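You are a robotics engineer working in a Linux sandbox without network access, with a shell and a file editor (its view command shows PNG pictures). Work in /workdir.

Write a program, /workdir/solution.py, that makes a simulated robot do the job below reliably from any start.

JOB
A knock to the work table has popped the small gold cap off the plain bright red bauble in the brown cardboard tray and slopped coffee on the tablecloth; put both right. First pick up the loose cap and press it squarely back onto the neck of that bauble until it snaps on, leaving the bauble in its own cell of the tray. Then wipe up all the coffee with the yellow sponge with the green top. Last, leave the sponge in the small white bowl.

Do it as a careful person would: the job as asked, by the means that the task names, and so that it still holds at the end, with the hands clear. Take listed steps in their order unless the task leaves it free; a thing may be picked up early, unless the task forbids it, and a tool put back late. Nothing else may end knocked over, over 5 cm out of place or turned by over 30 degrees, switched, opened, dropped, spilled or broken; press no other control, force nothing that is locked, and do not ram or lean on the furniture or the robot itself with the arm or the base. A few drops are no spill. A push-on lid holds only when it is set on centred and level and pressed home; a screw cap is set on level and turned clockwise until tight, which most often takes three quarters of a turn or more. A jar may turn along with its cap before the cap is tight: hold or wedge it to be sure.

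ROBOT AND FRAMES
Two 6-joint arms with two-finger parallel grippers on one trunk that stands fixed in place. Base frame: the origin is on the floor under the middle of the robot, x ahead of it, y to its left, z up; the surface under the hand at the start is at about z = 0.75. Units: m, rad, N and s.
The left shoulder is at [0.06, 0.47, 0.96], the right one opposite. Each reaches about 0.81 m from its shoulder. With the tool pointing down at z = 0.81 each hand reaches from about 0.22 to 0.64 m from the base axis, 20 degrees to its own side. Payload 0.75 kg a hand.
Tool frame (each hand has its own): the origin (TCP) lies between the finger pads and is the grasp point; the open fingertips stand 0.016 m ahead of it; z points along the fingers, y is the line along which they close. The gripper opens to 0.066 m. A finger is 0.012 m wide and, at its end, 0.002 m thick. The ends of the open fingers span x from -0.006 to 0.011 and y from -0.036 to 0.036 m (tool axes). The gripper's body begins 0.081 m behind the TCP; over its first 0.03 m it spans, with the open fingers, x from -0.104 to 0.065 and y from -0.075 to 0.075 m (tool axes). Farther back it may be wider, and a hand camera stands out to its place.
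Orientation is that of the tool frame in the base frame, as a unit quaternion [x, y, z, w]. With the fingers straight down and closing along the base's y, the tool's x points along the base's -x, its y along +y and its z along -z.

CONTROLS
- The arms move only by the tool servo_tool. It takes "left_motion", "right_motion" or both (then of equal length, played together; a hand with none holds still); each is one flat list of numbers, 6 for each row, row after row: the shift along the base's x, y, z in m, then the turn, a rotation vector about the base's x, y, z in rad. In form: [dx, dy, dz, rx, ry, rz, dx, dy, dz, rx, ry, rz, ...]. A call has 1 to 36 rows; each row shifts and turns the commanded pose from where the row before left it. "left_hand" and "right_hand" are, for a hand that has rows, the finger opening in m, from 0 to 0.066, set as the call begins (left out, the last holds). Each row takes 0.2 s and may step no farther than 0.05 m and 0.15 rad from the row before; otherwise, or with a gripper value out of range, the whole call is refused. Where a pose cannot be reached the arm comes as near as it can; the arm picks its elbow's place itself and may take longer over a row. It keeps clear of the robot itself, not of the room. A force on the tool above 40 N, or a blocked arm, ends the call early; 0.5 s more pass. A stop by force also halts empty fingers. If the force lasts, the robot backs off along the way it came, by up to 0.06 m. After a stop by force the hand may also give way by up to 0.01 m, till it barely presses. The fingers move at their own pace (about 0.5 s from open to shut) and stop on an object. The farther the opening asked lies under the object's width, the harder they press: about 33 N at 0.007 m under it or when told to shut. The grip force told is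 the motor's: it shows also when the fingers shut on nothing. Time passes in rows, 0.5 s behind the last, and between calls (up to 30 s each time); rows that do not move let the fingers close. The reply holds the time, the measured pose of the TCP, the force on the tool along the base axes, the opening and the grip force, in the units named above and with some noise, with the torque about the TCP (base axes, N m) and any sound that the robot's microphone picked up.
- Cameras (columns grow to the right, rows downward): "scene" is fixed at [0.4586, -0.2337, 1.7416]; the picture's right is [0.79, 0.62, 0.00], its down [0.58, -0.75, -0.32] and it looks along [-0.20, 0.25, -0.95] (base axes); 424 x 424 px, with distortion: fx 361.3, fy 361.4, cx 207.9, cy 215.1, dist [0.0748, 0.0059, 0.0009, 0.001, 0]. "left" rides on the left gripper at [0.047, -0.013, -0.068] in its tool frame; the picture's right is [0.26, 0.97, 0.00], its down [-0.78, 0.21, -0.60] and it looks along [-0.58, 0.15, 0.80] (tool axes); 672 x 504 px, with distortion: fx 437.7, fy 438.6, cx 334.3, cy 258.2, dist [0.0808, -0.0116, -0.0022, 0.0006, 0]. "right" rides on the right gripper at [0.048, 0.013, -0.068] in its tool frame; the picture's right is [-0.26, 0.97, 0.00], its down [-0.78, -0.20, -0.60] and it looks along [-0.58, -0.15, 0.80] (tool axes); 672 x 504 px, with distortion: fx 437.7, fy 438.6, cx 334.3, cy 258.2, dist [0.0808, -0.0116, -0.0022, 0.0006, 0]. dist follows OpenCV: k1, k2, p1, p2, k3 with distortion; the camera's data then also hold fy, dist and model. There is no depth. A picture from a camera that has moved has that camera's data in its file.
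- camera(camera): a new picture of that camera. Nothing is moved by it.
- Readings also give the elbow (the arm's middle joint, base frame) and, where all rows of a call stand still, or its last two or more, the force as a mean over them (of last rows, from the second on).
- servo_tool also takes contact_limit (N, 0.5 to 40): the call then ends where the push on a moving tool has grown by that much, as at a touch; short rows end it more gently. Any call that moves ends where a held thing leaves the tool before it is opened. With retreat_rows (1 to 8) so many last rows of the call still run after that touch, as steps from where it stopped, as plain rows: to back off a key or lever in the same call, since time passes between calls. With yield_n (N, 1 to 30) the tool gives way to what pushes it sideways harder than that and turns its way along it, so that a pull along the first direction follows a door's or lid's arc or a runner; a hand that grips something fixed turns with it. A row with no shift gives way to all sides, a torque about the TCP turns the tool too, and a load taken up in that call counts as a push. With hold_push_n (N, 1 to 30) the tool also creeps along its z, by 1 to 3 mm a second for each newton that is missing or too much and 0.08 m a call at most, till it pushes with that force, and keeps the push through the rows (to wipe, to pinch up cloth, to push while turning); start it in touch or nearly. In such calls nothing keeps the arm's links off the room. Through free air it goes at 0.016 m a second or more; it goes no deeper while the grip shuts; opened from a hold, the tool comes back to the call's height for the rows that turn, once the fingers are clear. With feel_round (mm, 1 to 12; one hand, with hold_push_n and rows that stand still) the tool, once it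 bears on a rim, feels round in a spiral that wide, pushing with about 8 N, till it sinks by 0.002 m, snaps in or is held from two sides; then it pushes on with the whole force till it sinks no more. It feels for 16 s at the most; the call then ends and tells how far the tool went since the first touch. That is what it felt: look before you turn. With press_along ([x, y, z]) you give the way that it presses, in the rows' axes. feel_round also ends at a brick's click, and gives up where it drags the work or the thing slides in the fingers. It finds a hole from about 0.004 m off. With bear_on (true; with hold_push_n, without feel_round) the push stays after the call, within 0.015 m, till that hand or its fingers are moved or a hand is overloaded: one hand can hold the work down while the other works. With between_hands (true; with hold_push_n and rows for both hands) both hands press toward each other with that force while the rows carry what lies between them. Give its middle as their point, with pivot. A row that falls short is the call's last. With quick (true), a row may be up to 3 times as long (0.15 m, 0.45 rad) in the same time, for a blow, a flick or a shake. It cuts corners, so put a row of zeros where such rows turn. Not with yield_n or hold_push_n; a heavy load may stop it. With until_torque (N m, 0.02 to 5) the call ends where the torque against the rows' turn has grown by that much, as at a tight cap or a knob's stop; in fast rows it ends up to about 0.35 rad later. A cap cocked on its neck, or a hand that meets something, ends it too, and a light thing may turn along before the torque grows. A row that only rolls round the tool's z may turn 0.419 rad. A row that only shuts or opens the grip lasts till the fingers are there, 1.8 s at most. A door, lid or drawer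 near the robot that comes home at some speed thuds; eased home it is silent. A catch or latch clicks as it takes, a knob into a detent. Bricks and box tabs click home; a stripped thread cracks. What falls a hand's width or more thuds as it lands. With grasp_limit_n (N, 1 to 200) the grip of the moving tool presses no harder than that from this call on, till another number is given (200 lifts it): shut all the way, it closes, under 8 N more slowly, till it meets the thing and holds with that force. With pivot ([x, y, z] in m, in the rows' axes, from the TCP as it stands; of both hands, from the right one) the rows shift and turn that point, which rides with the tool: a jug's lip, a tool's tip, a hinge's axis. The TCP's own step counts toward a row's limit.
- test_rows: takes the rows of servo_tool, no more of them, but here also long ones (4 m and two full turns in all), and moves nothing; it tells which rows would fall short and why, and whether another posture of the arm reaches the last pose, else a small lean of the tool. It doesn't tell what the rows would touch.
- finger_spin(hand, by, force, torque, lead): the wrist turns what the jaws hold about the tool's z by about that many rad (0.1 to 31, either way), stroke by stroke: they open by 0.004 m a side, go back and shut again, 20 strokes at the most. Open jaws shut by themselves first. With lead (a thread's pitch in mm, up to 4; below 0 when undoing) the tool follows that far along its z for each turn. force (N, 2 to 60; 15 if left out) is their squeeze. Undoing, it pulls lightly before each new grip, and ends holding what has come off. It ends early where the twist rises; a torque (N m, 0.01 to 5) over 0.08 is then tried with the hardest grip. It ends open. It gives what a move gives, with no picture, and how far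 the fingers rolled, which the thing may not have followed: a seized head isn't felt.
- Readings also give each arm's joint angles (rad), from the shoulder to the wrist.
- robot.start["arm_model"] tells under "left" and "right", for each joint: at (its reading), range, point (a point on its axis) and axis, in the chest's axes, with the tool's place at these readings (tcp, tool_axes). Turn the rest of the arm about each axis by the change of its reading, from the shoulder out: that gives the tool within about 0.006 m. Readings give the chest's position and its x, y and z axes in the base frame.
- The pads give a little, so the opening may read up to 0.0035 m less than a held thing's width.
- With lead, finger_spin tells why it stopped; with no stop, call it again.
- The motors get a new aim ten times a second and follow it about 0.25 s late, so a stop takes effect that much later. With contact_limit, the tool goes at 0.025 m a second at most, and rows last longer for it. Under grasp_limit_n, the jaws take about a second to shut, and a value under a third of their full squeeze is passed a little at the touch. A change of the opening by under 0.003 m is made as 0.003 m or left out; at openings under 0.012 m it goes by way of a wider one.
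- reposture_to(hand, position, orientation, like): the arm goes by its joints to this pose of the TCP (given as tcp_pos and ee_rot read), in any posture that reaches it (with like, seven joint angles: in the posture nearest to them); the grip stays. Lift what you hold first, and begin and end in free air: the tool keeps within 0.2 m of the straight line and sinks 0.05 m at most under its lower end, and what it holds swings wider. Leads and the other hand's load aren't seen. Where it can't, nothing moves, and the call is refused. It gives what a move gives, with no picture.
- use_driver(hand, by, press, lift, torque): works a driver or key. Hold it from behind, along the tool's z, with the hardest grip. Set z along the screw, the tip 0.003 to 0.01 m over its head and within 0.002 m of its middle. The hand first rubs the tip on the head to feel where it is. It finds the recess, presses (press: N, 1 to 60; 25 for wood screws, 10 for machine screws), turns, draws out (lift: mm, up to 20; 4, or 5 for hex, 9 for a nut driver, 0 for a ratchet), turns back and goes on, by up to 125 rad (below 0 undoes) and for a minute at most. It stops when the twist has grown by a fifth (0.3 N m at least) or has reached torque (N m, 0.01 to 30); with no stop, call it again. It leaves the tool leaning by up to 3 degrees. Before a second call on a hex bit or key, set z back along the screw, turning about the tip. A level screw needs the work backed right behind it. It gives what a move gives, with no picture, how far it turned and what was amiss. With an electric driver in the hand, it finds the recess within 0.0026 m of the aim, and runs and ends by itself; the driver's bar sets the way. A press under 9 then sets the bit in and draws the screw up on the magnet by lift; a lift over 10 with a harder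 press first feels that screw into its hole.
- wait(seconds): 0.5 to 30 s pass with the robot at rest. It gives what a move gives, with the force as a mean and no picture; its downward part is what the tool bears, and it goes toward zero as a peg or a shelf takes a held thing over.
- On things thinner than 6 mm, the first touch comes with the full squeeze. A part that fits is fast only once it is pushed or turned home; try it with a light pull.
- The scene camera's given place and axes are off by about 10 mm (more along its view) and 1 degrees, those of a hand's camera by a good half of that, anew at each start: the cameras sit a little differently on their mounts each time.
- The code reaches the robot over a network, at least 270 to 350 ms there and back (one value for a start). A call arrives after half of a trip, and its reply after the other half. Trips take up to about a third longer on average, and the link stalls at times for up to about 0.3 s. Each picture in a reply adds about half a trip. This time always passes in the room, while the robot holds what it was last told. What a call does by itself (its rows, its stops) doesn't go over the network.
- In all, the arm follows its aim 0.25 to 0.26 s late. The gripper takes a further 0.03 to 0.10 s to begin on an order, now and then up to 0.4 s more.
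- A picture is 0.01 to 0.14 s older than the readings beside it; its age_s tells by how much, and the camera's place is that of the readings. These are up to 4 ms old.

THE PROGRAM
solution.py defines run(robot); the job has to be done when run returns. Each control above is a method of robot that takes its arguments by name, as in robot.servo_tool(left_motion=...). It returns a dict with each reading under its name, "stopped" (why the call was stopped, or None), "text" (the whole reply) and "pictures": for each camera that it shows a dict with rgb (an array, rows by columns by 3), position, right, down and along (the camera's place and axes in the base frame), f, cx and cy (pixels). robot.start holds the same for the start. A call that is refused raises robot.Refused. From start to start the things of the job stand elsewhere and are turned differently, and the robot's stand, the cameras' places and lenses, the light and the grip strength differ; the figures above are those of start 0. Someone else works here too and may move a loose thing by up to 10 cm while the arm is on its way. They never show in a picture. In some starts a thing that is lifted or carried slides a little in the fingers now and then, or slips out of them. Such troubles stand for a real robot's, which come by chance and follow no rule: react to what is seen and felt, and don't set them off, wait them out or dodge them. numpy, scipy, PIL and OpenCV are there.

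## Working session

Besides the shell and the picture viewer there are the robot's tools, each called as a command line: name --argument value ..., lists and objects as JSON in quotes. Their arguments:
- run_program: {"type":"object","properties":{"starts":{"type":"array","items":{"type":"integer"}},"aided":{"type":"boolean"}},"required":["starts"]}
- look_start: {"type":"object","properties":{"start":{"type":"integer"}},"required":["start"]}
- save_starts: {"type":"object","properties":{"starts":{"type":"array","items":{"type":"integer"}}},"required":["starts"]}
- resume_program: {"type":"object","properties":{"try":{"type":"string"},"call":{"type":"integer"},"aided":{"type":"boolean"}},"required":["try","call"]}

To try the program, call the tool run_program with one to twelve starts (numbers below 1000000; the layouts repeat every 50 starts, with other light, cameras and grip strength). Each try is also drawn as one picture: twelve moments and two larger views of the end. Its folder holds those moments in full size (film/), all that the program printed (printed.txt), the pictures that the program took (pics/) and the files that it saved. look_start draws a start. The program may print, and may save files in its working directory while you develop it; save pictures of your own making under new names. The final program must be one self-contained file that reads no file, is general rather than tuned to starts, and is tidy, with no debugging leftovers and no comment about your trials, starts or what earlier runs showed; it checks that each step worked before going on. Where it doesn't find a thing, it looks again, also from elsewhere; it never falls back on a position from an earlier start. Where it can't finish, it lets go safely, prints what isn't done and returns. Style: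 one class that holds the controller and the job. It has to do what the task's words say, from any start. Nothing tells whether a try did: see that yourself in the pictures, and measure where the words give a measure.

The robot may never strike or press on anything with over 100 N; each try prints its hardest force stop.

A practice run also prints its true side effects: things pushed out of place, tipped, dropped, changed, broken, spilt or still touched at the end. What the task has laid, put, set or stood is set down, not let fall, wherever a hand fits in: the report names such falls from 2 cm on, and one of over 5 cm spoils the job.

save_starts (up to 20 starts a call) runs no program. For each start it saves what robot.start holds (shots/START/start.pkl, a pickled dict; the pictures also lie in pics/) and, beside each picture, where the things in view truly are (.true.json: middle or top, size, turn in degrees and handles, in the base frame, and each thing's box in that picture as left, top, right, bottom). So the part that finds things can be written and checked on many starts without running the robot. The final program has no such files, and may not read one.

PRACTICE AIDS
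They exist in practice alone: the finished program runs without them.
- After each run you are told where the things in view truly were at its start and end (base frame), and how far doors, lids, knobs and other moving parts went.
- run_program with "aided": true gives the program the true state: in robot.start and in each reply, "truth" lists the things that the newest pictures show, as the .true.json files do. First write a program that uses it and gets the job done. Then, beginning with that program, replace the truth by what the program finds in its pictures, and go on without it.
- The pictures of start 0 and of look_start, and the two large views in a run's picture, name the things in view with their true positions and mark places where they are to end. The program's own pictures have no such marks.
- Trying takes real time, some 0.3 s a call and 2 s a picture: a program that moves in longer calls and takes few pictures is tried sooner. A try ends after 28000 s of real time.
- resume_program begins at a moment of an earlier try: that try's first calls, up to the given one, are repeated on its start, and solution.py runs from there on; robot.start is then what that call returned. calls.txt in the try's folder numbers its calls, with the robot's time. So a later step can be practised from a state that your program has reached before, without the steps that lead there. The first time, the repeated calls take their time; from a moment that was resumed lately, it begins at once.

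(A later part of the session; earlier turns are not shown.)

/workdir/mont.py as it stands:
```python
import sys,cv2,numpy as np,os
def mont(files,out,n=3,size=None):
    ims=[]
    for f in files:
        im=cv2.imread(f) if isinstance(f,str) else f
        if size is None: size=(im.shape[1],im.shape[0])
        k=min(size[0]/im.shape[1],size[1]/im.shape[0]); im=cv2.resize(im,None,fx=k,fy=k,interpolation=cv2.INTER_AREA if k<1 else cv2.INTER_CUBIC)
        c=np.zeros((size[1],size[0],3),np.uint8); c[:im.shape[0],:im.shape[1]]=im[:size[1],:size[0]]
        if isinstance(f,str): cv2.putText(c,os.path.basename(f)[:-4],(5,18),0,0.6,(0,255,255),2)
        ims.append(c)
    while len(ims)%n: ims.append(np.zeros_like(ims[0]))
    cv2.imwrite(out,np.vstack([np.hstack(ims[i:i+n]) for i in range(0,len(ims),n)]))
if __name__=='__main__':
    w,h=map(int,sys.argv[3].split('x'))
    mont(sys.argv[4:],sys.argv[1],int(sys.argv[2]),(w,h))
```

run_program --starts '[394,395,396,397,398,399,400,401,402,403,404,405]'

```text
start 394: the program ran to its end; ended at 359 s after 163 calls; force stops 0; side effects: none; picture: runs/099_start394/film.png
truly, at the start (base frame, m): plain bauble middle [0.374, 0.328, 0.786], turned -90.0 degrees; sponge middle [0.344, -0.318, 0.766]; weighing bowl middle [0.415, -0.193, 0.774], turned -90.0 degrees; bauble cap middle [0.374, 0.184, 0.823], turned -90.0 degrees; bauble cap middle [0.374, 0.112, 0.823], turned -90.0 degrees; bauble cap middle [0.374, 0.256, 0.823], turned -90.0 degrees; bauble cap middle [0.446, 0.184, 0.823], turned -90.0 degrees; plain bauble middle [0.374, 0.184, 0.786], turned -90.0 degrees; bauble cap middle [0.446, 0.256, 0.823], turned -90.0 degrees; plain bauble middle [0.374, 0.112, 0.786], turned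 -90.0 degrees; plain bauble middle [0.374, 0.256, 0.786], turned -90.0 degrees; plain bauble middle [0.446, 0.184, 0.786], turned -90.0 degrees; bauble cap middle [0.29, 0.07, 0.759], turned -90.0 degrees; bauble cap middle [0.446, 0.328, 0.823], turned -90.0 degrees; plain bauble middle [0.446, 0.256, 0.786], turned -90.0 degrees; bauble tray middle [0.41, 0.22, 0.764], turned -90.0 degrees
truly, at the end (base frame, m): plain bauble middle [0.374, 0.327, 0.786], turned -90.0 degrees; sponge middle [0.425, -0.182, 0.8]; weighing bowl middle [0.415, -0.193, 0.774], turned -90.0 degrees; bauble cap middle [0.374, 0.326, 0.823], turned -89.0 degrees; bauble cap middle [0.446, 0.328, 0.823], turned -90.0 degrees; bauble cap middle [0.374, 0.256, 0.823], turned -90.0 degrees; plain bauble middle [0.446, 0.328, 0.786], turned -90.0 degrees; plain bauble middle [0.374, 0.256, 0.786], turned -90.0 degrees; bauble cap middle [0.446, 0.256, 0.823], turned -90.0 degrees; plain bauble middle [0.446, 0.256, 0.786], turned -90.0 degrees; bauble cap middle [0.374, 0.184, 0.823], turned -90.0 degrees; cash box key middle [0.52, -0.673, 0.79], turned to 0.0 degrees (shut 0.0, open 90.0); white print blank middle [0.545, 0.51, 0.751], turned -90.0 degrees; gift card middle [0.545, -0.46, 0.75], turned -90.0 degrees; engraver switch middle [0.634, 0.337, 0.95], slid to 0.0 (shut 0.0, open 0.014); plain bauble middle [0.374, 0.184, 0.786], turned -90.0 degrees
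truly, parts that move: kitchen scale tare button slides from 0 (shut) to 2 (open) mm: -0 at the start, -0 to -0 on the way, -0 at the end; engraver switch slides from 0 (shut) to 14 (open) mm: 0 at the start, 0 to 0 on the way, 0 at the end; turntable switch slides from 0 (shut) to 14 (open) mm: 0 at the start, 0 to 0 on the way, 0 at the end; turntable plate turns from 0 (shut) to 360 (open) degrees: 0 at the start, 0 to 0 on the way, 0 at the end; cash box lid turns from 0 (shut) to 105 (open) degrees: -0 at the start, -0 to -0 on the way, -0 at the end; cash box key turns from 0 (shut) to 90 (open) degrees: 0 at the start, 0 to 0 on the way, 0 at the end
Done: cap on, coffee wiped up, sponge in the bowl.

start 395: the program ran to its end; ended at 311 s after 134 calls; force stops 0; side effects: none; picture: runs/099_start395/film.png
truly, at the start (base frame, m): plain bauble middle [0.424, 0.328, 0.786], turned -90.0 degrees; sponge middle [0.373, -0.165, 0.766]; weighing bowl middle [0.514, -0.217, 0.774], turned -4.0 degrees; bauble cap middle [0.424, 0.184, 0.823], turned -90.0 degrees; bauble cap middle [0.424, 0.112, 0.823], turned -90.0 degrees; bauble cap middle [0.424, 0.256, 0.823], turned -90.0 degrees; bauble cap middle [0.496, 0.184, 0.823], turned -90.0 degrees; plain bauble middle [0.424, 0.184, 0.786], turned -90.0 degrees; plain bauble middle [0.424, 0.112, 0.786], turned -90.0 degrees; bauble cap middle [0.496, 0.256, 0.823], turned -90.0 degrees; plain bauble middle [0.424, 0.256, 0.786], turned -90.0 degrees; bauble cap middle [0.34, 0.07, 0.759], turned -90.0 degrees; plain bauble middle [0.496, 0.184, 0.786], turned -90.0 degrees; bauble cap middle [0.496, 0.328, 0.823], turned -90.0 degrees; plain bauble middle [0.496, 0.256,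 0.786], turned -90.0 degrees; bauble tray middle [0.46, 0.22, 0.764], turned -90.0 degrees
truly, at the end (base frame, m): plain bauble middle [0.424, 0.328, 0.786], turned -89.0 degrees; sponge middle [0.525, -0.209, 0.8]; weighing bowl middle [0.514, -0.217, 0.774], turned -4.0 degrees; bauble cap middle [0.423, 0.328, 0.823], turned -87.0 degrees; bauble cap middle [0.496, 0.328, 0.823], turned -90.0 degrees; bauble cap middle [0.424, 0.256, 0.823], turned -90.0 degrees; plain bauble middle [0.496, 0.328, 0.786], turned -90.0 degrees; plain bauble middle [0.424, 0.256, 0.786], turned -90.0 degrees; bauble cap middle [0.496, 0.256, 0.823], turned -90.0 degrees; bauble cap middle [0.424, 0.184, 0.823], turned -90.0 degrees; plain bauble middle [0.496, 0.256, 0.786], turned -90.0 degrees; cash box key middle [0.57, -0.673, 0.79], turned to 0.0 degrees (shut 0.0, open 90.0)
truly, parts that move: kitchen scale tare button slides from 0 (shut) to 2 (open) mm: -0 at the start, -0 to -0 on the way, -0 at the end; turntable switch slides from 0 (shut) to 14 (open) mm: 0 at the start, 0 to 0 on the way, 0 at the end; turntable plate turns from 0 (shut) to 360 (open) degrees: 0 at the start, 0 to 0 on the way, 0 at the end; cash box lid turns from 0 (shut) to 105 (open) degrees: -0 at the start, -0 to -0 on the way, -0 at the end; cash box key turns from 0 (shut) to 90 (open) degrees: 0 at the start, 0 to 0 on the way, 0 at the end
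Done: cap on, coffee wiped up, sponge in the bowl.

start 396: the program ran to its end; ended at 310 s after 138 calls; force stops 0; side effects: none; picture: runs/099_start396/film.png
truly, at the start (base frame, m): plain bauble middle [0.424, 0.278, 0.786], turned -90.0 degrees; sponge middle [0.338, -0.362, 0.766]; weighing bowl middle [0.501, -0.271, 0.774], turned -10.0 degrees; bauble cap middle [0.424, 0.134, 0.823], turned -90.0 degrees; bauble cap middle [0.424, 0.062, 0.823], turned -90.0 degrees; bauble cap middle [0.424, 0.206, 0.823], turned -90.0 degrees; plain bauble middle [0.424, 0.134, 0.786], turned -90.0 degrees; bauble cap middle [0.496, 0.134, 0.823], turned -90.0 degrees; plain bauble middle [0.424, 0.062, 0.786], turned -90.0 degrees; bauble cap middle [0.34, 0.02, 0.759], turned -90.0 degrees; plain bauble middle [0.424, 0.206, 0.786], turned -90.0 degrees; bauble cap middle [0.496, 0.206, 0.823], turned -90.0 degrees; plain bauble middle [0.496, 0.134, 0.786], turned -90.0 degrees; bauble tray middle [0.46, 0.17, 0.764], turned -90.0 degrees; plain bauble middle [0.496, 0.206, 0.786], turned -90.0 degrees; bauble cap middle [0.496, 0.278, 0.823], turned -90.0 degrees
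truly, at the end (base frame, m): plain bauble middle [0.425, 0.277, 0.786], turned -90.0 degrees; sponge middle [0.513, -0.266, 0.8]; weighing bowl middle [0.501, -0.271, 0.774], turned -10.0 degrees; bauble cap middle [0.425, 0.276, 0.823], turned -89.0 degrees; bauble cap middle [0.496, 0.278, 0.823], turned -90.0 degrees; bauble cap middle [0.424, 0.206, 0.823], turned -90.0 degrees; plain bauble middle [0.496, 0.278, 0.786], turned -90.0 degrees; plain bauble middle [0.424, 0.206, 0.786], turned -90.0 degrees; bauble cap middle [0.496, 0.206, 0.823], turned -90.0 degrees; rubber stamp middle [0.59, -0.39, 0.789], turned -90.0 degrees
truly, parts that move: kitchen scale tare button slides from 0 (shut) to 2 (open) mm: -0 at the start, -0 to -0 on the way, -0 at the end; turntable switch slides from 0 (shut) to 14 (open) mm: 0 at the start, 0 to 0 on the way, 0 at the end; turntable plate turns from 0 (shut) to 360 (open) degrees: 0 at the start, 0 to 0 on the way, 0 at the end; cash box lid turns from 0 (shut) to 105 (open) degrees: -0 at the start, -0 to -0 on the way, -0 at the end
Done: cap on, coffee wiped up, sponge in the bowl.

start 397: the program ran to its end; ended at 402 s after 186 calls; force stops 1, the hardest at 40 N; side effects: plain bauble tipped; plain bauble/cap tipped; plain bauble/cap on the floor; plain bauble was pushed out of place; sponge was laid on the spill, not wiped over it; picture: runs/099_start397/film.png
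truly, at the start (base frame, m): plain bauble middle [0.374, 0.328, 0.786], turned -90.0 degrees; sponge middle [0.384, -0.337, 0.766]; weighing bowl middle [0.393, -0.198, 0.774], turned 140.0 degrees; bauble cap middle [0.374, 0.184, 0.823], turned -90.0 degrees; bauble cap middle [0.374, 0.112, 0.823], turned -90.0 degrees; bauble cap middle [0.374, 0.256, 0.823], turned -90.0 degrees; bauble cap middle [0.446, 0.184, 0.823], turned -90.0 degrees; plain bauble middle [0.374, 0.184, 0.786], turned -90.0 degrees; plain bauble middle [0.374, 0.112, 0.786], turned -90.0 degrees; bauble cap middle [0.446, 0.256, 0.823], turned -90.0 degrees; plain bauble middle [0.374, 0.256, 0.786], turned -90.0 degrees; plain bauble middle [0.446, 0.184, 0.786], turned -90.0 degrees; bauble cap middle [0.29, 0.07, 0.759], turned -90.0 degrees; plain bauble middle [0.446, 0.256, 0.786], turned -90.0 degrees; bauble tray middle [0.41, 0.22, 0.764], turned -90.0 degrees; bauble cap middle [0.446, 0.328, 0.823], turned -90.0 degrees
truly, at the end (base frame, m): plain bauble middle [0.388, 0.334, 0.784], turned -113.0 degrees; sponge middle [0.407, -0.192, 0.802]; weighing bowl middle [0.393, -0.198, 0.774], turned 140.0 degrees; bauble cap middle [0.458, 0.325, 0.823], turned -93.0 degrees; bauble cap middle [0.383, 0.256, 0.823], turned -93.0 degrees; plain bauble middle [0.459, 0.325, 0.786], turned -93.0 degrees; plain bauble middle [0.384, 0.256, 0.786], turned -93.0 degrees; bauble cap middle [0.455, 0.253, 0.823], turned -93.0 degrees; bauble cap middle [0.381, 0.184, 0.823], turned -93.0 degrees; cash box key middle [0.52, -0.673, 0.79], turned to 0.0 degrees (shut 0.0, open 90.0); plain bauble middle [0.456, 0.253, 0.786], turned -93.0 degrees; white print blank middle [0.545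, 0.51, 0.751], turned -90.0 degrees; gift card middle [0.545, -0.46, 0.75], turned -90.0 degrees; rubber stamp middle [0.54, -0.34, 0.789], turned -90.0 degrees; engraver switch middle [0.634, 0.337, 0.95], slid to 0.0 (shut 0.0, open 0.014); plain bauble middle [0.381, 0.184, 0.786], turned -93.0 degrees
truly, parts that move: kitchen scale tare button slides from 0 (shut) to 2 (open) mm: -0 at the start, -0 to -0 on the way, -0 at the end; engraver switch slides from 0 (shut) to 14 (open) mm: 0 at the start, 0 to 0 on the way, 0 at the end; heat press switch slides from 0 (shut) to 14 (open) mm: 0 at the start, 0 to 0 on the way, 0 at the end; turntable switch slides from 0 (shut) to 14 (open) mm: 0 at the start, 0 to 0 on the way, 0 at the end; start key slides from 0 (shut) to 2 (open) mm: -0 at the start, -0 to -0 on the way, -0 at the end; cash box lid turns from 0 (shut) to 105 (open) degrees: -0 at the start, -0 to -0 on the way, -0 at the end; cash box key turns from 0 (shut) to 90 (open) degrees: 0 at the start, 0 to 0 on the way, 0 at the end
Not done: the cap is not on the bauble (the cap was not found); the coffee is not all wiped up (the arm was stopped on its way)

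start 398: the program ran to its end; ended at 332 s after 152 calls; force stops 0; side effects: none; picture: runs/099_start398/film.png
truly, at the start (base frame, m): plain bauble middle [0.374, 0.278, 0.786], turned -90.0 degrees; sponge middle [0.316, -0.219, 0.766]; weighing bowl middle [0.388, -0.353, 0.774], turned 163.0 degrees; bauble cap middle [0.374, 0.062, 0.823], turned -90.0 degrees; bauble cap middle [0.374, 0.134, 0.823], turned -90.0 degrees; bauble cap middle [0.374, 0.206, 0.823], turned -90.0 degrees; bauble cap middle [0.29, 0.02, 0.759], turned -90.0 degrees; plain bauble middle [0.374, 0.062, 0.786], turned -90.0 degrees; bauble cap middle [0.446, 0.134, 0.823], turned -90.0 degrees; plain bauble middle [0.374, 0.134, 0.786], turned -90.0 degrees; kitchen scale tare button middle [0.539, -0.155, 0.769], slid to -0.0 (shut 0.0, open 0.002); bauble cap middle [0.446, 0.206, 0.823], turned -90.0 degrees; plain bauble middle [0.374, 0.206, 0.786], turned -90.0 degrees; plain bauble middle [0.446, 0.134, 0.786], turned -90.0 degrees; bauble tray middle [0.41, 0.17, 0.764], turned -90.0 degrees; plain bauble middle [0.446, 0.206, 0.786], turned -90.0 degrees
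truly, at the end (base frame, m): plain bauble middle [0.372, 0.278, 0.786], turned -90.0 degrees; sponge middle [0.402, -0.348, 0.8]; weighing bowl middle [0.388, -0.353, 0.774], turned 163.0 degrees; bauble cap middle [0.371, 0.278, 0.823], turned -91.0 degrees; bauble cap middle [0.446, 0.278, 0.823], turned -90.0 degrees; bauble cap middle [0.374, 0.206, 0.823], turned -90.0 degrees; plain bauble middle [0.446, 0.278, 0.786], turned -90.0 degrees; rubber stamp middle [0.54, -0.39, 0.789], turned -90.0 degrees; plain bauble middle [0.374, 0.206, 0.786], turned -90.0 degrees; gift card middle [0.545, -0.51, 0.75], turned -90.0 degrees; white print blank middle [0.545, 0.46, 0.751], turned -90.0 degrees; bauble cap middle [0.446, 0.206, 0.823], turned -90.0 degrees; cash box key middle [0.52, -0.723, 0.79], turned to 0.0 degrees (shut 0.0, open 90.0); plain bauble middle [0.446, 0.206, 0.786], turned -90.0 degrees; engraver switch middle [0.634, 0.287, 0.95], slid to 0.0 (shut 0.0, open 0.014); bauble cap middle [0.374, 0.134, 0.823], turned -90.0 degrees
truly, parts that move: kitchen scale tare button slides from 0 (shut) to 2 (open) mm: -0 at the start, -0 to -0 on the way, -0 at the end; heat press switch slides from 0 (shut) to 14 (open) mm: 0 at the start, 0 to 0 on the way, 0 at the end; engraver switch slides from 0 (shut) to 14 (open) mm: 0 at the start, 0 to 0 on the way, 0 at the end; turntable switch slides from 0 (shut) to 14 (open) mm: 0 at the start, 0 to 0 on the way, 0 at the end; turntable plate turns from 0 (shut) to 360 (open) degrees: 0 at the start, 0 to 0 on the way, 0 at the end; cash box lid turns from 0 (shut) to 105 (open) degrees: -0 at the start, -0 to -0 on the way, -0 at the end; cash box key turns from 0 (shut) to 90 (open) degrees: 0 at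 the start, 0 to 0 on the way, 0 at the end
Done: cap on, coffee wiped up, sponge in the bowl.

start 399: the program ran to its end; ended at 320 s after 144 calls; force stops 0; side effects: none; picture: runs/099_start399/film.png
truly, at the start (base frame, m): plain bauble middle [0.374, 0.328, 0.786], turned -90.0 degrees; sponge middle [0.281, -0.154, 0.766]; weighing bowl middle [0.366, -0.292, 0.774], turned -147.0 degrees; bauble cap middle [0.374, 0.256, 0.823], turned -90.0 degrees; bauble cap middle [0.374, 0.184, 0.823], turned -90.0 degrees; bauble cap middle [0.446, 0.256, 0.823], turned -90.0 degrees; bauble cap middle [0.446, 0.184, 0.823], turned -90.0 degrees; bauble cap middle [0.374, 0.112, 0.823], turned -90.0 degrees; bauble cap middle [0.446, 0.328, 0.823], turned -90.0 degrees; plain bauble middle [0.374, 0.256, 0.786], turned -90.0 degrees; plain bauble middle [0.374, 0.184, 0.786], turned -90.0 degrees; plain bauble middle [0.446, 0.256, 0.786], turned -90.0 degrees; plain bauble middle [0.446, 0.184, 0.786], turned -90.0 degrees; plain bauble middle [0.374, 0.112, 0.786], turned -90.0 degrees; plain bauble middle [0.446, 0.328, 0.786], turned -90.0 degrees; engraver switch middle [0.634, 0.337, 0.95], slid to 0.0 (shut 0.0, open 0.014)
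truly, at the end (base frame, m): plain bauble middle [0.373, 0.329, 0.786], turned -90.0 degrees; sponge middle [0.379, -0.286, 0.8]; weighing bowl middle [0.366, -0.292, 0.774], turned -147.0 degrees; bauble cap middle [0.371, 0.33, 0.823], turned -90.0 degrees; bauble cap middle [0.446, 0.328, 0.823], turned -90.0 degrees; bauble cap middle [0.374, 0.256, 0.823], turned -90.0 degrees; plain bauble middle [0.446, 0.328, 0.786], turned -90.0 degrees; plain bauble middle [0.374, 0.256, 0.786], turned -90.0 degrees; bauble cap middle [0.446, 0.256, 0.823], turned -90.0 degrees; plain bauble middle [0.446, 0.256, 0.786], turned -90.0 degrees; bauble cap middle [0.374, 0.184, 0.823], turned -90.0 degrees; heat press switch middle [0.534, 0.627, 0.771], slid to 0.0 (shut 0.0, open 0.014); cash box key middle [0.52, -0.673, 0.79], turned to 0.0 degrees (shut 0.0, open 90.0); white print blank middle [0.545, 0.51, 0.751], turned -90.0 degrees; gift card middle [0.545, -0.46, 0.75], turned -90.0 degrees; rubber stamp middle [0.54, -0.34, 0.789], turned -90.0 degrees
truly, parts that move: engraver switch slides from 0 (shut) to 14 (open) mm: 0 at the start, 0 to 0 on the way, 0 at the end; kitchen scale tare button slides from 0 (shut) to 2 (open) mm: -0 at the start, -0 to -0 on the way, -0 at the end; heat press switch slides from 0 (shut) to 14 (open) mm: 0 at the start, 0 to 0 on the way, 0 at the end; turntable switch slides from 0 (shut) to 14 (open) mm: 0 at the start, 0 to 0 on the way, 0 at the end; turntable plate turns from 0 (shut) to 360 (open) degrees: 0 at the start, 0 to 0 on the way, 0 at the end; cash box lid turns from 0 (shut) to 105 (open) degrees: -0 at the start, -0 to -0 on the way, -0 at the end; cash box key turns from 0 (shut) to 90 (open) degrees: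 0 at the start, 0 to 0 on the way, 0 at the end
Done: cap on, coffee wiped up, sponge in the bowl.

start 400: the program ran to its end; ended at 381 s after 166 calls; force stops 0; side effects: none; picture: runs/099_start400/film.png
truly, at the start (base frame, m): plain bauble middle [0.424, 0.328, 0.786], turned -90.0 degrees; sponge middle [0.34, -0.234, 0.766]; weighing bowl middle [0.496, -0.226, 0.774], turned 166.0 degrees; bauble cap middle [0.424, 0.112, 0.823], turned -90.0 degrees; bauble cap middle [0.34, 0.07, 0.759], turned -90.0 degrees; bauble cap middle [0.424, 0.184, 0.823], turned -90.0 degrees; plain bauble middle [0.424, 0.112, 0.786], turned -90.0 degrees; bauble cap middle [0.424, 0.256, 0.823], turned -90.0 degrees; plain bauble middle [0.424, 0.184, 0.786], turned -90.0 degrees; kitchen scale tare button middle [0.589, -0.105, 0.769], slid to -0.0 (shut 0.0, open 0.002); bauble cap middle [0.496, 0.184, 0.823], turned -90.0 degrees; plain bauble middle [0.424, 0.256, 0.786], turned -90.0 degrees; bauble cap middle [0.496, 0.256, 0.823], turned -90.0 degrees; plain bauble middle [0.496, 0.184, 0.786], turned -90.0 degrees; bauble tray middle [0.46, 0.22, 0.764], turned -90.0 degrees; plain bauble middle [0.496, 0.256, 0.786], turned -90.0 degrees
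truly, at the end (base frame, m): plain bauble middle [0.423, 0.328, 0.786], turned -90.0 degrees; sponge middle [0.51, -0.219, 0.8]; weighing bowl middle [0.496, -0.226, 0.774], turned 166.0 degrees; bauble cap middle [0.421, 0.328, 0.823], turned -98.0 degrees; bauble cap middle [0.496, 0.328, 0.823], turned -90.0 degrees; bauble cap middle [0.424, 0.256, 0.823], turned -90.0 degrees; plain bauble middle [0.496, 0.328, 0.786], turned -90.0 degrees; plain bauble middle [0.424, 0.256, 0.786], turned -90.0 degrees; bauble cap middle [0.496, 0.256, 0.823], turned -90.0 degrees; bauble cap middle [0.424, 0.184, 0.823], turned -90.0 degrees; plain bauble middle [0.496, 0.256, 0.786], turned -90.0 degrees; plain bauble middle [0.424, 0.184, 0.786], turned -90.0 degrees; cash box key middle [0.57, -0.673, 0.79], turned to 0.0 degrees (shut 0.0, open 90.0)
truly, parts that move: kitchen scale tare button slides from 0 (shut) to 2 (open) mm: -0 at the start, -0 to -0 on the way, -0 at the end; turntable switch slides from 0 (shut) to 14 (open) mm: 0 at the start, 0 to 0 on the way, 0 at the end; turntable plate turns from 0 (shut) to 360 (open) degrees: 0 at the start, 0 to 0 on the way, 0 at the end; cash box lid turns from 0 (shut) to 105 (open) degrees: -0 at the start, -0 to -0 on the way, -0 at the end; cash box key turns from 0 (shut) to 90 (open) degrees: 0 at the start, 0 to 0 on the way, 0 at the end
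Done: cap on, coffee wiped up, sponge in the bowl.

start 401: the program ran to its end; ended at 318 s after 142 calls; force stops 0; side effects: none; picture: runs/099_start401/film.png
truly, at the start (base frame, m): plain bauble middle [0.324, 0.278, 0.786], turned -90.0 degrees; sponge middle [0.263, -0.196, 0.766]; weighing bowl middle [0.414, -0.275, 0.774], turned -97.0 degrees; bauble cap middle [0.324, 0.134, 0.823], turned -90.0 degrees; bauble cap middle [0.324, 0.062, 0.823], turned -90.0 degrees; bauble cap middle [0.396, 0.134, 0.823], turned -90.0 degrees; bauble cap middle [0.324, 0.206, 0.823], turned -90.0 degrees; bauble cap middle [0.396, 0.206, 0.823], turned -90.0 degrees; plain bauble middle [0.324, 0.134, 0.786], turned -90.0 degrees; plain bauble middle [0.324, 0.062, 0.786], turned -90.0 degrees; plain bauble middle [0.396, 0.134, 0.786], turned -90.0 degrees; plain bauble middle [0.324, 0.206, 0.786], turned -90.0 degrees; plain bauble middle [0.396, 0.206, 0.786], turned -90.0 degrees; bauble cap middle [0.396, 0.278, 0.823], turned -90.0 degrees; bauble tray middle [0.36, 0.17, 0.764], turned -90.0 degrees; turntable switch middle [0.478, 0.107, 0.767], slid to 0.0 (shut 0.0, open 0.014)
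truly, at the end (base frame, m): plain bauble middle [0.323, 0.278, 0.786], turned -90.0 degrees; sponge middle [0.421, -0.266, 0.8]; weighing bowl middle [0.414, -0.275, 0.774], turned -97.0 degrees; bauble cap middle [0.323, 0.279, 0.823], turned -99.0 degrees; bauble cap middle [0.396, 0.278, 0.823], turned -90.0 degrees; plain bauble middle [0.396, 0.278, 0.786], turned -90.0 degrees; bauble cap middle [0.324, 0.206, 0.823], turned -90.0 degrees; rubber stamp middle [0.49, -0.39, 0.789], turned -90.0 degrees; gift card middle [0.495, -0.51, 0.75], turned -90.0 degrees; bauble cap middle [0.396, 0.206, 0.823], turned -90.0 degrees; plain bauble middle [0.324, 0.206, 0.786], turned -90.0 degrees; cash box key middle [0.47, -0.723, 0.79], turned to 0.0 degrees (shut 0.0, open 90.0); plain bauble middle [0.396, 0.206, 0.786], turned -90.0 degrees; cash box lid middle [0.55, -0.725, 0.826], turned to -0.0 degrees (shut 0.0, open 105.0); coin middle [0.565, -0.53, 0.751], turned -90.0 degrees; coin middle [0.56, -0.57, 0.751], turned -90.0 degrees
truly, parts that move: turntable switch slides from 0 (shut) to 14 (open) mm: 0 at the start, 0 to 0 on the way, 0 at the end; kitchen scale tare button slides from 0 (shut) to 2 (open) mm: -0 at the start, -0 to -0 on the way, -0 at the end; cash box key turns from 0 (shut) to 90 (open) degrees: 0 at the start, 0 to 0 on the way, 0 at the end; cash box lid turns from 0 (shut) to 105 (open) degrees: -0 at the start, -0 to -0 on the way, -0 at the end; turntable plate turns from 0 (shut) to 360 (open) degrees: 0 at the start, 0 to 0 on the way, 0 at the end
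Done: cap on, coffee wiped up, sponge in the bowl.

start 402: the program ran to its end; ended at 325 s after 144 calls; force stops 0; side effects: none; picture: runs/099_start402/film.png
truly, at the start (base frame, m): plain bauble middle [0.424, 0.228, 0.786], turned -90.0 degrees; sponge middle [0.343, -0.307, 0.766]; weighing bowl middle [0.51, -0.3, 0.774], turned -90.0 degrees; bauble cap middle [0.424, 0.084, 0.823], turned -90.0 degrees; bauble cap middle [0.424, 0.012, 0.823], turned -90.0 degrees; bauble cap middle [0.424, 0.156, 0.823], turned -90.0 degrees; plain bauble middle [0.424, 0.084, 0.786], turned -90.0 degrees; bauble cap middle [0.34, -0.03, 0.759], turned -90.0 degrees; plain bauble middle [0.424, 0.012, 0.786], turned -90.0 degrees; bauble cap middle [0.496, 0.084, 0.823], turned -90.0 degrees; plain bauble middle [0.424, 0.156, 0.786], turned -90.0 degrees; kitchen scale tare button middle [0.589, -0.205, 0.769], slid to -0.0 (shut 0.0, open 0.002); bauble cap middle [0.496, 0.156, 0.823], turned -90.0 degrees; plain bauble middle [0.496, 0.084, 0.786], turned -90.0 degrees; bauble tray middle [0.46, 0.12, 0.764], turned -90.0 degrees; bauble cap middle [0.496, 0.228, 0.823], turned -90.0 degrees
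truly, at the end (base frame, m): plain bauble middle [0.423, 0.229, 0.786], turned -90.0 degrees; sponge middle [0.521, -0.292, 0.8]; weighing bowl middle [0.51, -0.3, 0.774], turned -90.0 degrees; bauble cap middle [0.421, 0.229, 0.823], turned -90.0 degrees; bauble cap middle [0.496, 0.228, 0.823], turned -90.0 degrees; rubber stamp middle [0.59, -0.44, 0.789], turned -90.0 degrees
truly, parts that move: kitchen scale tare button slides from 0 (shut) to 2 (open) mm: -0 at the start, -0 to -0 on the way, -0 at the end; turntable switch slides from 0 (shut) to 14 (open) mm: 0 at the start, 0 to 0 on the way, 0 at the end; turntable plate turns from 0 (shut) to 360 (open) degrees: 0 at the start, 0 to 0 on the way, 0 at the end
Done: cap on, coffee wiped up, sponge in the bowl.

start 403: the program ran to its end; ended at 302 s after 127 calls; force stops 0; side effects: none; picture: runs/099_start403/film.png
truly, at the start (base frame, m): plain bauble middle [0.374, 0.278, 0.786], turned -90.0 degrees; sponge middle [0.33, -0.394, 0.766]; weighing bowl middle [0.463, -0.268, 0.774], turned -166.0 degrees; bauble cap middle [0.374, 0.134, 0.823], turned -90.0 degrees; bauble cap middle [0.374, 0.062, 0.823], turned -90.0 degrees; bauble cap middle [0.374, 0.206, 0.823], turned -90.0 degrees; plain bauble middle [0.374, 0.134, 0.786], turned -90.0 degrees; bauble cap middle [0.446, 0.134, 0.823], turned -90.0 degrees; plain bauble middle [0.374, 0.062, 0.786], turned -90.0 degrees; plain bauble middle [0.374, 0.206, 0.786], turned -90.0 degrees; bauble cap middle [0.446, 0.206, 0.823], turned -90.0 degrees; bauble cap middle [0.29, 0.02, 0.759], turned -90.0 degrees; plain bauble middle [0.446, 0.134, 0.786], turned -90.0 degrees; bauble cap middle [0.446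, 0.278, 0.823], turned -90.0 degrees; plain bauble middle [0.446, 0.206, 0.786], turned -90.0 degrees; bauble tray middle [0.41, 0.17, 0.764], turned -90.0 degrees
truly, at the end (base frame, m): plain bauble middle [0.374, 0.279, 0.786], turned -90.0 degrees; sponge middle [0.475, -0.262, 0.8]; weighing bowl middle [0.463, -0.268, 0.774], turned -166.0 degrees; bauble cap middle [0.373, 0.28, 0.823], turned -90.0 degrees; bauble cap middle [0.446, 0.278, 0.823], turned -90.0 degrees; bauble cap middle [0.374, 0.206, 0.823], turned -90.0 degrees; plain bauble middle [0.446, 0.278, 0.786], turned -90.0 degrees; heat press switch middle [0.534, 0.577, 0.771], slid to 0.0 (shut 0.0, open 0.014); rubber stamp middle [0.54, -0.39, 0.789], turned -90.0 degrees; plain bauble middle [0.374, 0.206, 0.786], turned -90.0 degrees; white print blank middle [0.545, 0.46, 0.751], turned -90.0 degrees; gift card middle [0.545, -0.51, 0.75], turned -90.0 degrees; bauble cap middle [0.446, 0.206, 0.823], turned -90.0 degrees; cash box key middle [0.52, -0.723, 0.79], turned to 0.0 degrees (shut 0.0, open 90.0); plain bauble middle [0.446, 0.206, 0.786], turned -90.0 degrees
truly, parts that move: kitchen scale tare button slides from 0 (shut) to 2 (open) mm: -0 at the start, -0 to -0 on the way, -0 at the end; heat press switch slides from 0 (shut) to 14 (open) mm: 0 at the start, 0 to 0 on the way, 0 at the end; engraver switch slides from 0 (shut) to 14 (open) mm: 0 at the start, 0 to 0 on the way, 0 at the end; turntable switch slides from 0 (shut) to 14 (open) mm: 0 at the start, 0 to 0 on the way, 0 at the end; turntable plate turns from 0 (shut) to 360 (open) degrees: 0 at the start, 0 to 0 on the way, 0 at the end; cash box lid turns from 0 (shut) to 105 (open) degrees: -0 at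 the start, -0 to -0 on the way, -0 at the end; cash box key turns from 0 (shut) to 90 (open) degrees: 0 at the start, 0 to 0 on the way, 0 at the end
Done: cap on, coffee wiped up, sponge in the bowl.

start 404: the program ran to its end; ended at 774 s after 385 calls; force stops 0; side effects: none; picture: runs/099_start404/film.png
truly, at the start (base frame, m): plain bauble middle [0.374, 0.278, 0.786], turned -90.0 degrees; sponge middle [0.301, -0.216, 0.766]; weighing bowl middle [0.412, -0.337, 0.774], turned -7.0 degrees; bauble cap middle [0.374, 0.134, 0.823], turned -90.0 degrees; bauble cap middle [0.374, 0.062, 0.823], turned -90.0 degrees; bauble cap middle [0.374, 0.206, 0.823], turned -90.0 degrees; bauble cap middle [0.446, 0.134, 0.823], turned -90.0 degrees; plain bauble middle [0.374, 0.134, 0.786], turned -90.0 degrees; plain bauble middle [0.374, 0.062, 0.786], turned -90.0 degrees; bauble cap middle [0.446, 0.206, 0.823], turned -90.0 degrees; plain bauble middle [0.374, 0.206, 0.786], turned -90.0 degrees; plain bauble middle [0.446, 0.134, 0.786], turned -90.0 degrees; bauble cap middle [0.29, 0.02, 0.759], turned -90.0 degrees; plain bauble middle [0.446, 0.206, 0.786], turned -90.0 degrees; bauble tray middle [0.41, 0.17, 0.764], turned -90.0 degrees; bauble cap middle [0.446, 0.278, 0.823], turned -90.0 degrees
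truly, at the end (base frame, m): plain bauble middle [0.373, 0.278, 0.786], turned -90.0 degrees; sponge middle [0.425, -0.333, 0.8]; weighing bowl middle [0.412, -0.337, 0.774], turned -7.0 degrees; bauble cap middle [0.373, 0.279, 0.823], turned -90.0 degrees; bauble cap middle [0.446, 0.278, 0.823], turned -90.0 degrees; bauble cap middle [0.374, 0.206, 0.823], turned -90.0 degrees; plain bauble middle [0.446, 0.278, 0.786], turned -90.0 degrees; heat press switch middle [0.534, 0.577, 0.771], slid to 0.0 (shut 0.0, open 0.014); rubber stamp middle [0.54, -0.39, 0.789], turned -90.0 degrees; plain bauble middle [0.374, 0.206, 0.786], turned -90.0 degrees; white print blank middle [0.545, 0.46, 0.751], turned -90.0 degrees; bauble cap middle [0.446, 0.206, 0.823], turned -90.0 degrees; gift card middle [0.545, -0.51, 0.75], turned -90.0 degrees; cash box key middle [0.52, -0.723, 0.79], turned to 0.0 degrees (shut 0.0, open 90.0); plain bauble middle [0.446, 0.206, 0.786], turned -90.0 degrees; engraver switch middle [0.634, 0.287, 0.95], slid to 0.0 (shut 0.0, open 0.014)
truly, parts that move: kitchen scale tare button slides from 0 (shut) to 2 (open) mm: -0 at the start, -0 to -0 on the way, -0 at the end; heat press switch slides from 0 (shut) to 14 (open) mm: 0 at the start, 0 to 0 on the way, 0 at the end; engraver switch slides from 0 (shut) to 14 (open) mm: 0 at the start, 0 to 0 on the way, 0 at the end; turntable switch slides from 0 (shut) to 14 (open) mm: 0 at the start, 0 to 0 on the way, 0 at the end; turntable plate turns from 0 (shut) to 360 (open) degrees: 0 at the start, 0 to 0 on the way, 0 at the end; cash box lid turns from 0 (shut) to 105 (open) degrees: -0 at the start, -0 to -0 on the way, -0 at the end; cash box key turns from 0 (shut) to 90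 (open) degrees: 0 at the start, 0 to 0 on the way, 0 at the end
Done: cap on, coffee wiped up, sponge in the bowl.

start 405: the program ran to its end; ended at 336 s after 148 calls; force stops 0; side effects: none; picture: runs/099_start405/film.png
truly, at the start (base frame, m): plain bauble middle [0.374, 0.278, 0.786], turned -90.0 degrees; sponge middle [0.294, -0.358, 0.766]; weighing bowl middle [0.45, -0.312, 0.774], turned 180.0 degrees; bauble cap middle [0.374, 0.134, 0.823], turned -90.0 degrees; bauble cap middle [0.374, 0.062, 0.823], turned -90.0 degrees; bauble cap middle [0.374, 0.206, 0.823], turned -90.0 degrees; bauble cap middle [0.446, 0.134, 0.823], turned -90.0 degrees; plain bauble middle [0.374, 0.134, 0.786], turned -90.0 degrees; plain bauble middle [0.374, 0.062, 0.786], turned -90.0 degrees; bauble cap middle [0.446, 0.206, 0.823], turned -90.0 degrees; plain bauble middle [0.374, 0.206, 0.786], turned -90.0 degrees; plain bauble middle [0.446, 0.134, 0.786], turned -90.0 degrees; plain bauble middle [0.446, 0.206, 0.786], turned -90.0 degrees; bauble tray middle [0.41, 0.17, 0.764], turned -90.0 degrees; bauble cap middle [0.446, 0.278, 0.823], turned -90.0 degrees; bauble cap middle [0.29, 0.02, 0.759], turned -90.0 degrees
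truly, at the end (base frame, m): plain bauble middle [0.374, 0.278, 0.786], turned -90.0 degrees; sponge middle [0.425, -0.245, 0.8]; weighing bowl middle [0.412, -0.25, 0.774], turned 179.0 degrees; bauble cap middle [0.374, 0.277, 0.823], turned -90.0 degrees; bauble cap middle [0.446, 0.278, 0.823], turned -90.0 degrees; bauble cap middle [0.374, 0.206, 0.823], turned -90.0 degrees; plain bauble middle [0.446, 0.278, 0.786], turned -90.0 degrees; rubber stamp middle [0.54, -0.39, 0.789], turned -90.0 degrees; plain bauble middle [0.374, 0.206, 0.786], turned -90.0 degrees; white print blank middle [0.545, 0.46, 0.751], turned -90.0 degrees; gift card middle [0.545, -0.51, 0.75], turned -90.0 degrees; bauble cap middle [0.446, 0.206, 0.823], turned -90.0 degrees; plain bauble middle [0.446, 0.206, 0.786], turned -90.0 degrees; cash box key middle [0.52, -0.723, 0.79], turned to 0.0 degrees (shut 0.0, open 90.0); engraver switch middle [0.634, 0.287, 0.95], slid to 0.0 (shut 0.0, open 0.014); bauble cap middle [0.374, 0.134, 0.823], turned -90.0 degrees
truly, parts that move: kitchen scale tare button slides from 0 (shut) to 2 (open) mm: -0 at the start, -0 to -0 on the way, -0 at the end; engraver switch slides from 0 (shut) to 14 (open) mm: 0 at the start, 0 to 0 on the way, 0 at the end; cash box key turns from 0 (shut) to 90 (open) degrees: 0 at the start, 0 to 0 on the way, 0 at the end; turntable switch slides from 0 (shut) to 14 (open) mm: 0 at the start, 0 to 0 on the way, 0 at the end; turntable plate turns from 0 (shut) to 360 (open) degrees: 0 at the start, 0 to 0 on the way, 0 at the end; cash box lid turns from 0 (shut) to 105 (open) degrees: -0 at the start, -0 to -0 on the way, -0 at the end
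Done: cap on, coffee wiped up, sponge in the bowl.
```

View /workdir/runs/099_start397/film.png

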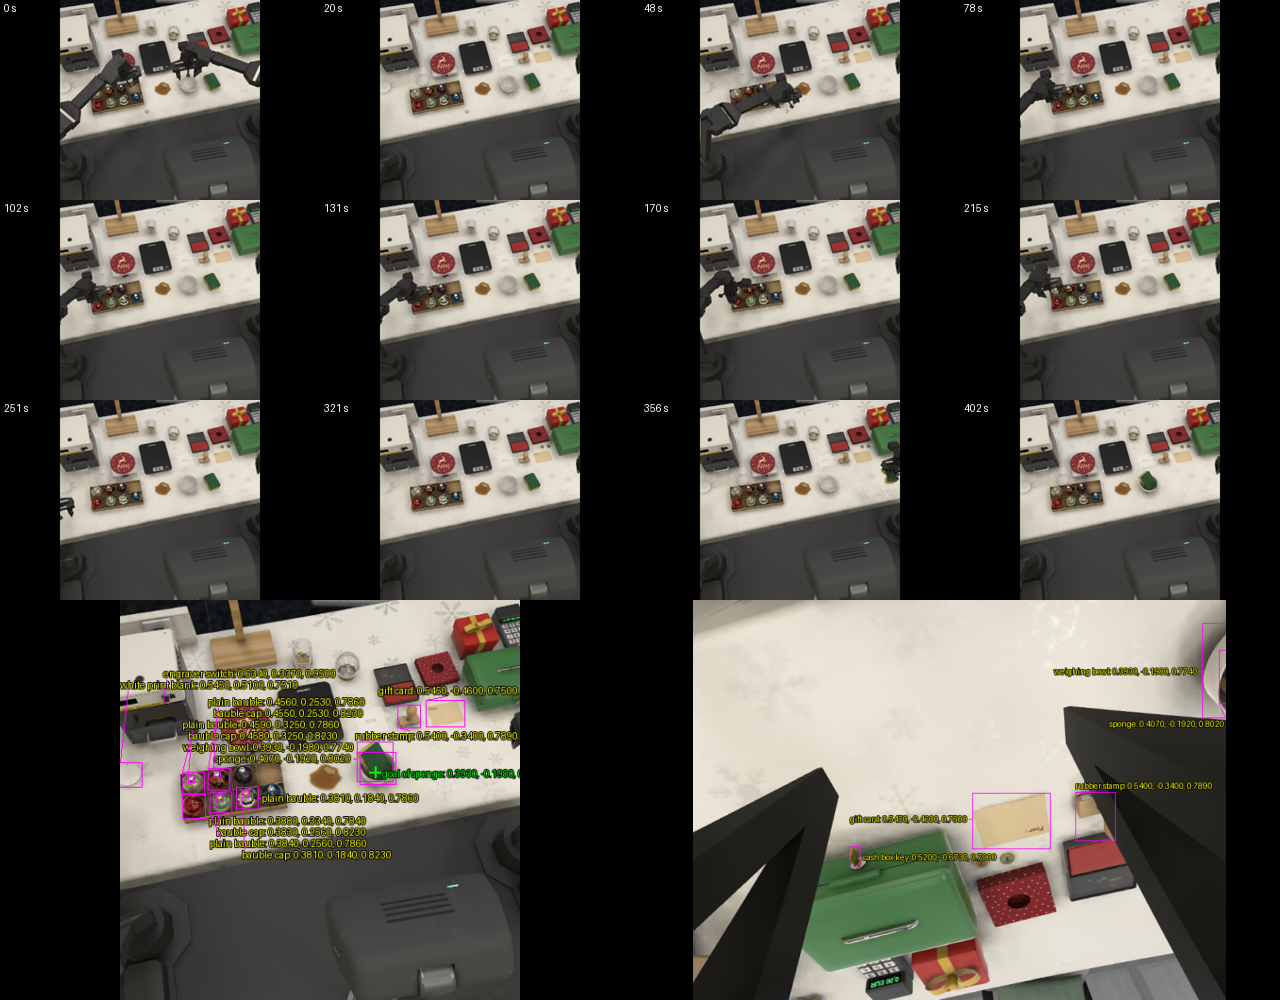

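```bash
cd /workdir; cat seq.py; cut -c1-200 runs/099_start397/calls.txt | head -200
```

```text
import glob,re,sys
for d in sorted(glob.glob('runs/'+sys.argv[1]+'*')):
    o=[]
    for l in open(d+'/log.txt'):
        m=re.search(r'TOUCH (\w+) off \[([^\]]*)\]',l)
        if m: o.append(('*' if m.group(1)=='True' else '')+'%.1f'%float(m.group(2).split()[2]))
        elif m:=re.search(r' dents \[([^\]]*)\]',l):
            v=[float(x) for x in m.group(1).split()]; o.append('d' if max(v)<.7 else 'D%.1f'%max(v))
        elif m:=re.search(r'> (set_down|set_upright|press_from_above|wipe|nudge|put_sponge|take_cap|carry_to_bowl|right_cap)',l): o.append(m.group(1))
        elif 'heard' in l and '!!' in l: o.append('('+l.split('heard:')[1].split()[0]+')')
    print(d[5:].replace('_start',':'),' '.join(o))
1 4.8 s servo_tool
2 9.7 s servo_tool
3 10.1 s camera
4 15.0 s servo_tool
5 15.3 s camera
6 20.1 s servo_tool
7 20.4 s camera
8 27.1 s servo_tool
9 27.5 s camera
10 29.6 s servo_tool
11 33.9 s servo_tool
12 34.3 s camera
13 37.5 s servo_tool
14 37.9 s camera
15 40.6 s servo_tool
16 41.0 s camera
17 42.9 s servo_tool
18 47.7 s servo_tool
19 48.0 s camera
20 51.6 s servo_tool
21 52.0 s camera
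22 54.8 s servo_tool
23 56.9 s servo_tool
24 59.0 s servo_tool
25 61.0 s servo_tool
26 62.7 s servo_tool
27 65.2 s servo_tool
28 67.3 s servo_tool
29 67.7 s camera
30 70.0 s servo_tool
31 72.5 s servo_tool
32 78.0 s servo_tool
33 80.3 s servo_tool
34 80.7 s camera
35 83.4 s servo_tool
36 83.8 s camera
37 86.3 s servo_tool
38 88.3 s servo_tool
39 90.5 s servo_tool
40 92.5 s servo_tool
41 94.2 s servo_tool
42 96.7 s servo_tool
43 99.0 s servo_tool
44 99.3 s camera
45 102.2 s servo_tool
46 102.6 s camera
47 105.1 s servo_tool
48 107.2 s servo_tool
49 109.3 s servo_tool
50 111.3 s servo_tool
51 113.0 s servo_tool
52 115.5 s servo_tool
53 117.8 s servo_tool
54 118.2 s camera
55 121.0 s servo_tool
56 121.3 s camera
57 123.8 s servo_tool
58 125.9 s servo_tool
59 127.6 s servo_tool
60 129.2 s servo_tool
61 130.5 s servo_tool
62 131.8 s servo_tool
63 133.6 s servo_tool
64 136.1 s servo_tool
65 141.6 s servo_tool
66 142.0 s camera
67 144.5 s servo_tool
68 144.9 s camera
69 149.2 s servo_tool
70 149.5 s camera
71 152.4 s servo_tool
72 154.5 s servo_tool
73 156.6 s servo_tool
74 158.7 s servo_tool
75 160.8 s servo_tool
76 163.0 s servo_tool
77 166.0 s servo_tool
78 169.7 s servo_tool
79 171.1 s servo_tool
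80 173.4 s servo_tool
81 174.9 s servo_tool
82 177.4 s servo_tool
83 180.1 s servo_tool
84 182.2 s servo_tool
85 182.6 s camera
86 185.1 s servo_tool
87 185.5 s camera
88 188.2 s servo_tool
89 188.6 s camera
90 191.1 s servo_tool
91 191.4 s camera
92 193.5 s servo_tool
93 199.4 s servo_tool
94 199.7 s camera
95 203.0 s servo_tool
96 203.4 s camera
97 206.1 s servo_tool
98 206.5 s camera
99 208.9 s servo_tool
100 209.3 s camera
101 211.8 s servo_tool
102 212.2 s camera
103 214.9 s servo_tool
104 215.2 s camera
105 217.2 s servo_tool
106 221.7 s servo_tool
107 222.0 s camera
108 229.2 s servo_tool
109 229.6 s camera
110 236.6 s servo_tool
111 236.9 s camera
112 244.2 s servo_tool
113 244.6 s camera
114 251.5 s servo_tool
115 251.8 s camera
116 256.2 s servo_tool
117 256.5 s camera
118 259.9 s servo_tool
119 260.3 s camera
120 264.2 s servo_tool
121 264.6 s camera
122 268.1 s servo_tool
123 268.4 s camera
124 272.1 s servo_tool
125 272.4 s camera
126 275.9 s servo_tool
127 276.2 s camera
128 278.2 s servo_tool
129 279.6 s servo_tool
130 281.1 s servo_tool
131 287.2 s servo_tool
132 287.6 s camera
133 293.6 s servo_tool
134 294.0 s camera
135 297.2 s servo_tool
136 297.6 s camera
137 301.7 s servo_tool
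138 303.9 s servo_tool
139 304.3 s camera
140 307.2 s servo_tool
141 309.6 s servo_tool
142 311.7 s servo_tool
143 313.8 s servo_tool
144 314.1 s camera
145 320.5 s servo_tool
146 320.9 s camera
147 323.6 s servo_tool
148 324.1 s camera
149 328.9 s servo_tool
150 329.2 s camera
151 332.9 s servo_tool
152 333.4 s camera
153 335.9 s servo_tool
154 336.2 s camera
155 338.6 s servo_tool
156 341.2 s servo_tool
157 341.6 s camera
158 344.3 s servo_tool
159 344.7 s camera
160 346.3 s servo_tool
161 347.8 s servo_tool
162 350.6 s servo_tool
163 350.9 s camera
164 355.7 s servo_tool
165 356.1 s camera
166 361.8 s servo_tool
167 363.9 s servo_tool
168 365.9 s servo_tool
169 366.3 s camera
170 366.9 s camera
171 369.6 s servo_tool
172 371.3 s servo_tool
173 374.6 s servo_tool
174 375.0 s camera
175 377.7 s servo_tool
176 380.2 s servo_tool
177 382.9 s servo_tool
178 385.0 s servo_tool
179 387.3 s servo_tool
180 389.0 s servo_tool
181 392.1 s servo_tool
182 392.5 s camera
183 395.4 s servo_tool
184 395.8 s camera
185 401.0 s servo_tool
186 401.3 s camera
```

```bash
cd /workdir; cat crop.py; ls runs/099_start397/pics | grep png | tr '\n' ' '; python3 crop.py runs/099_start397 4 336x252 0,0,672,504 007_left 009_left 012_left 014_left 016_left 019_left 021_left 029_left 034_left 036_left 044_left 046_left 054_left 056_left 066_left 068_left 070_left 085_left 087_left 089_left
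```

```text
import sys,cv2,os,numpy as np
from mont import mont
# crop.py dir cols WxH x0,y0,x1,y1 names...
d=sys.argv[1]; w,h=map(int,sys.argv[3].split('x')); x0,y0,x1,y1=map(int,sys.argv[4].split(','))
ims=[]
for n in sys.argv[5:]:
    im=cv2.imread(f'{d}/pics/{n}.png')[y0:y1,x0:x1]; k=min(w/im.shape[1],h/im.shape[0]); im=cv2.resize(im,None,fx=k,fy=k,interpolation=cv2.INTER_CUBIC)
    cv2.putText(im,n,(4,16),0,.55,(0,255,255),2); ims.append(im)
mont(ims,'tmp/a.png',int(sys.argv[2]),(w,h))
000_left.png 000_right.png 000_scene.png 004_scene.png 006_left.png 009_scene.png 012_left.png 016_left.png 018_left.png 021_left.png 025_left.png 027_left.png 038_left.png 045_left.png 048_left.png 058_left.png 061_left.png 071_left.png 073_left.png 086_left.png 088_left.png 091_left.png 109_left.png 111_left.png 113_left.png 116_left.png 119_left.png 122_left.png 124_left.png 126_left.png 128_left.png 131_left.png 134_scene.png 136_left.png 139_scene.png 141_left.png 144_left.png 146_left.png 148_left.png 150_left.png 153_left.png 155_left.png 157_left.png 163_scene.png 165_right.png 167_right.png 171_right.png 176_right.png 179_scene.png 181_scene.png 183_right.png 185_right.png 187_right.png 191_right.png 193_right.png 197_right.png 199_scene.png 203_right.png 204_right.png 208_right.png 217_right.png 220_right.png 222_scene.png [ WARN:0@0.020] global loadsave.cpp:275 findDecoder imread_('runs/099_start397/pics/007_left.png'): can't open/read file: check file path/integrity
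Traceback (most recent call last):
  File "/workdir/crop.py", line 7, in <module>
    im=cv2.imread(f'{d}/pics/{n}.png')[y0:y1,x0:x1]; k=min(w/im.shape[1],h/im.shape[0]); im=cv2.resize(im,None,fx=k,fy=k,interpolation=cv2.INTER_CUBIC)
       ~~~~~~~~~~~~~~~~~~~~~~~~~~~~~~~^^^^^^^^^^^^^
TypeError: 'NoneType' object is not subscriptable
```

View /workdir/tmp/a.png

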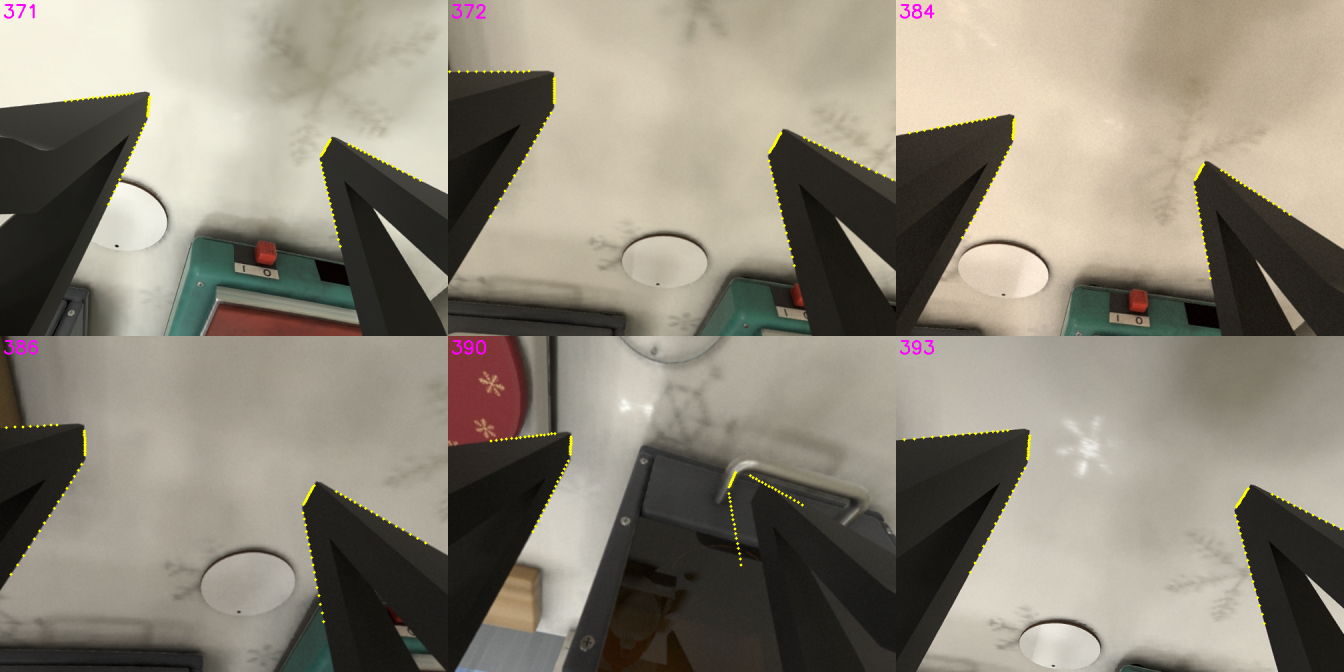

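```bash
cd /workdir; python3 crop.py runs/099_start397 5 336x252 0,0,672,504 006_left 012_left 016_left 018_left 021_left 025_left 027_left 038_left 045_left 048_left 058_left 061_left 071_left 073_left 086_left 088_left 091_left 109_left 111_left 113_left
```

```text
(no output)
```

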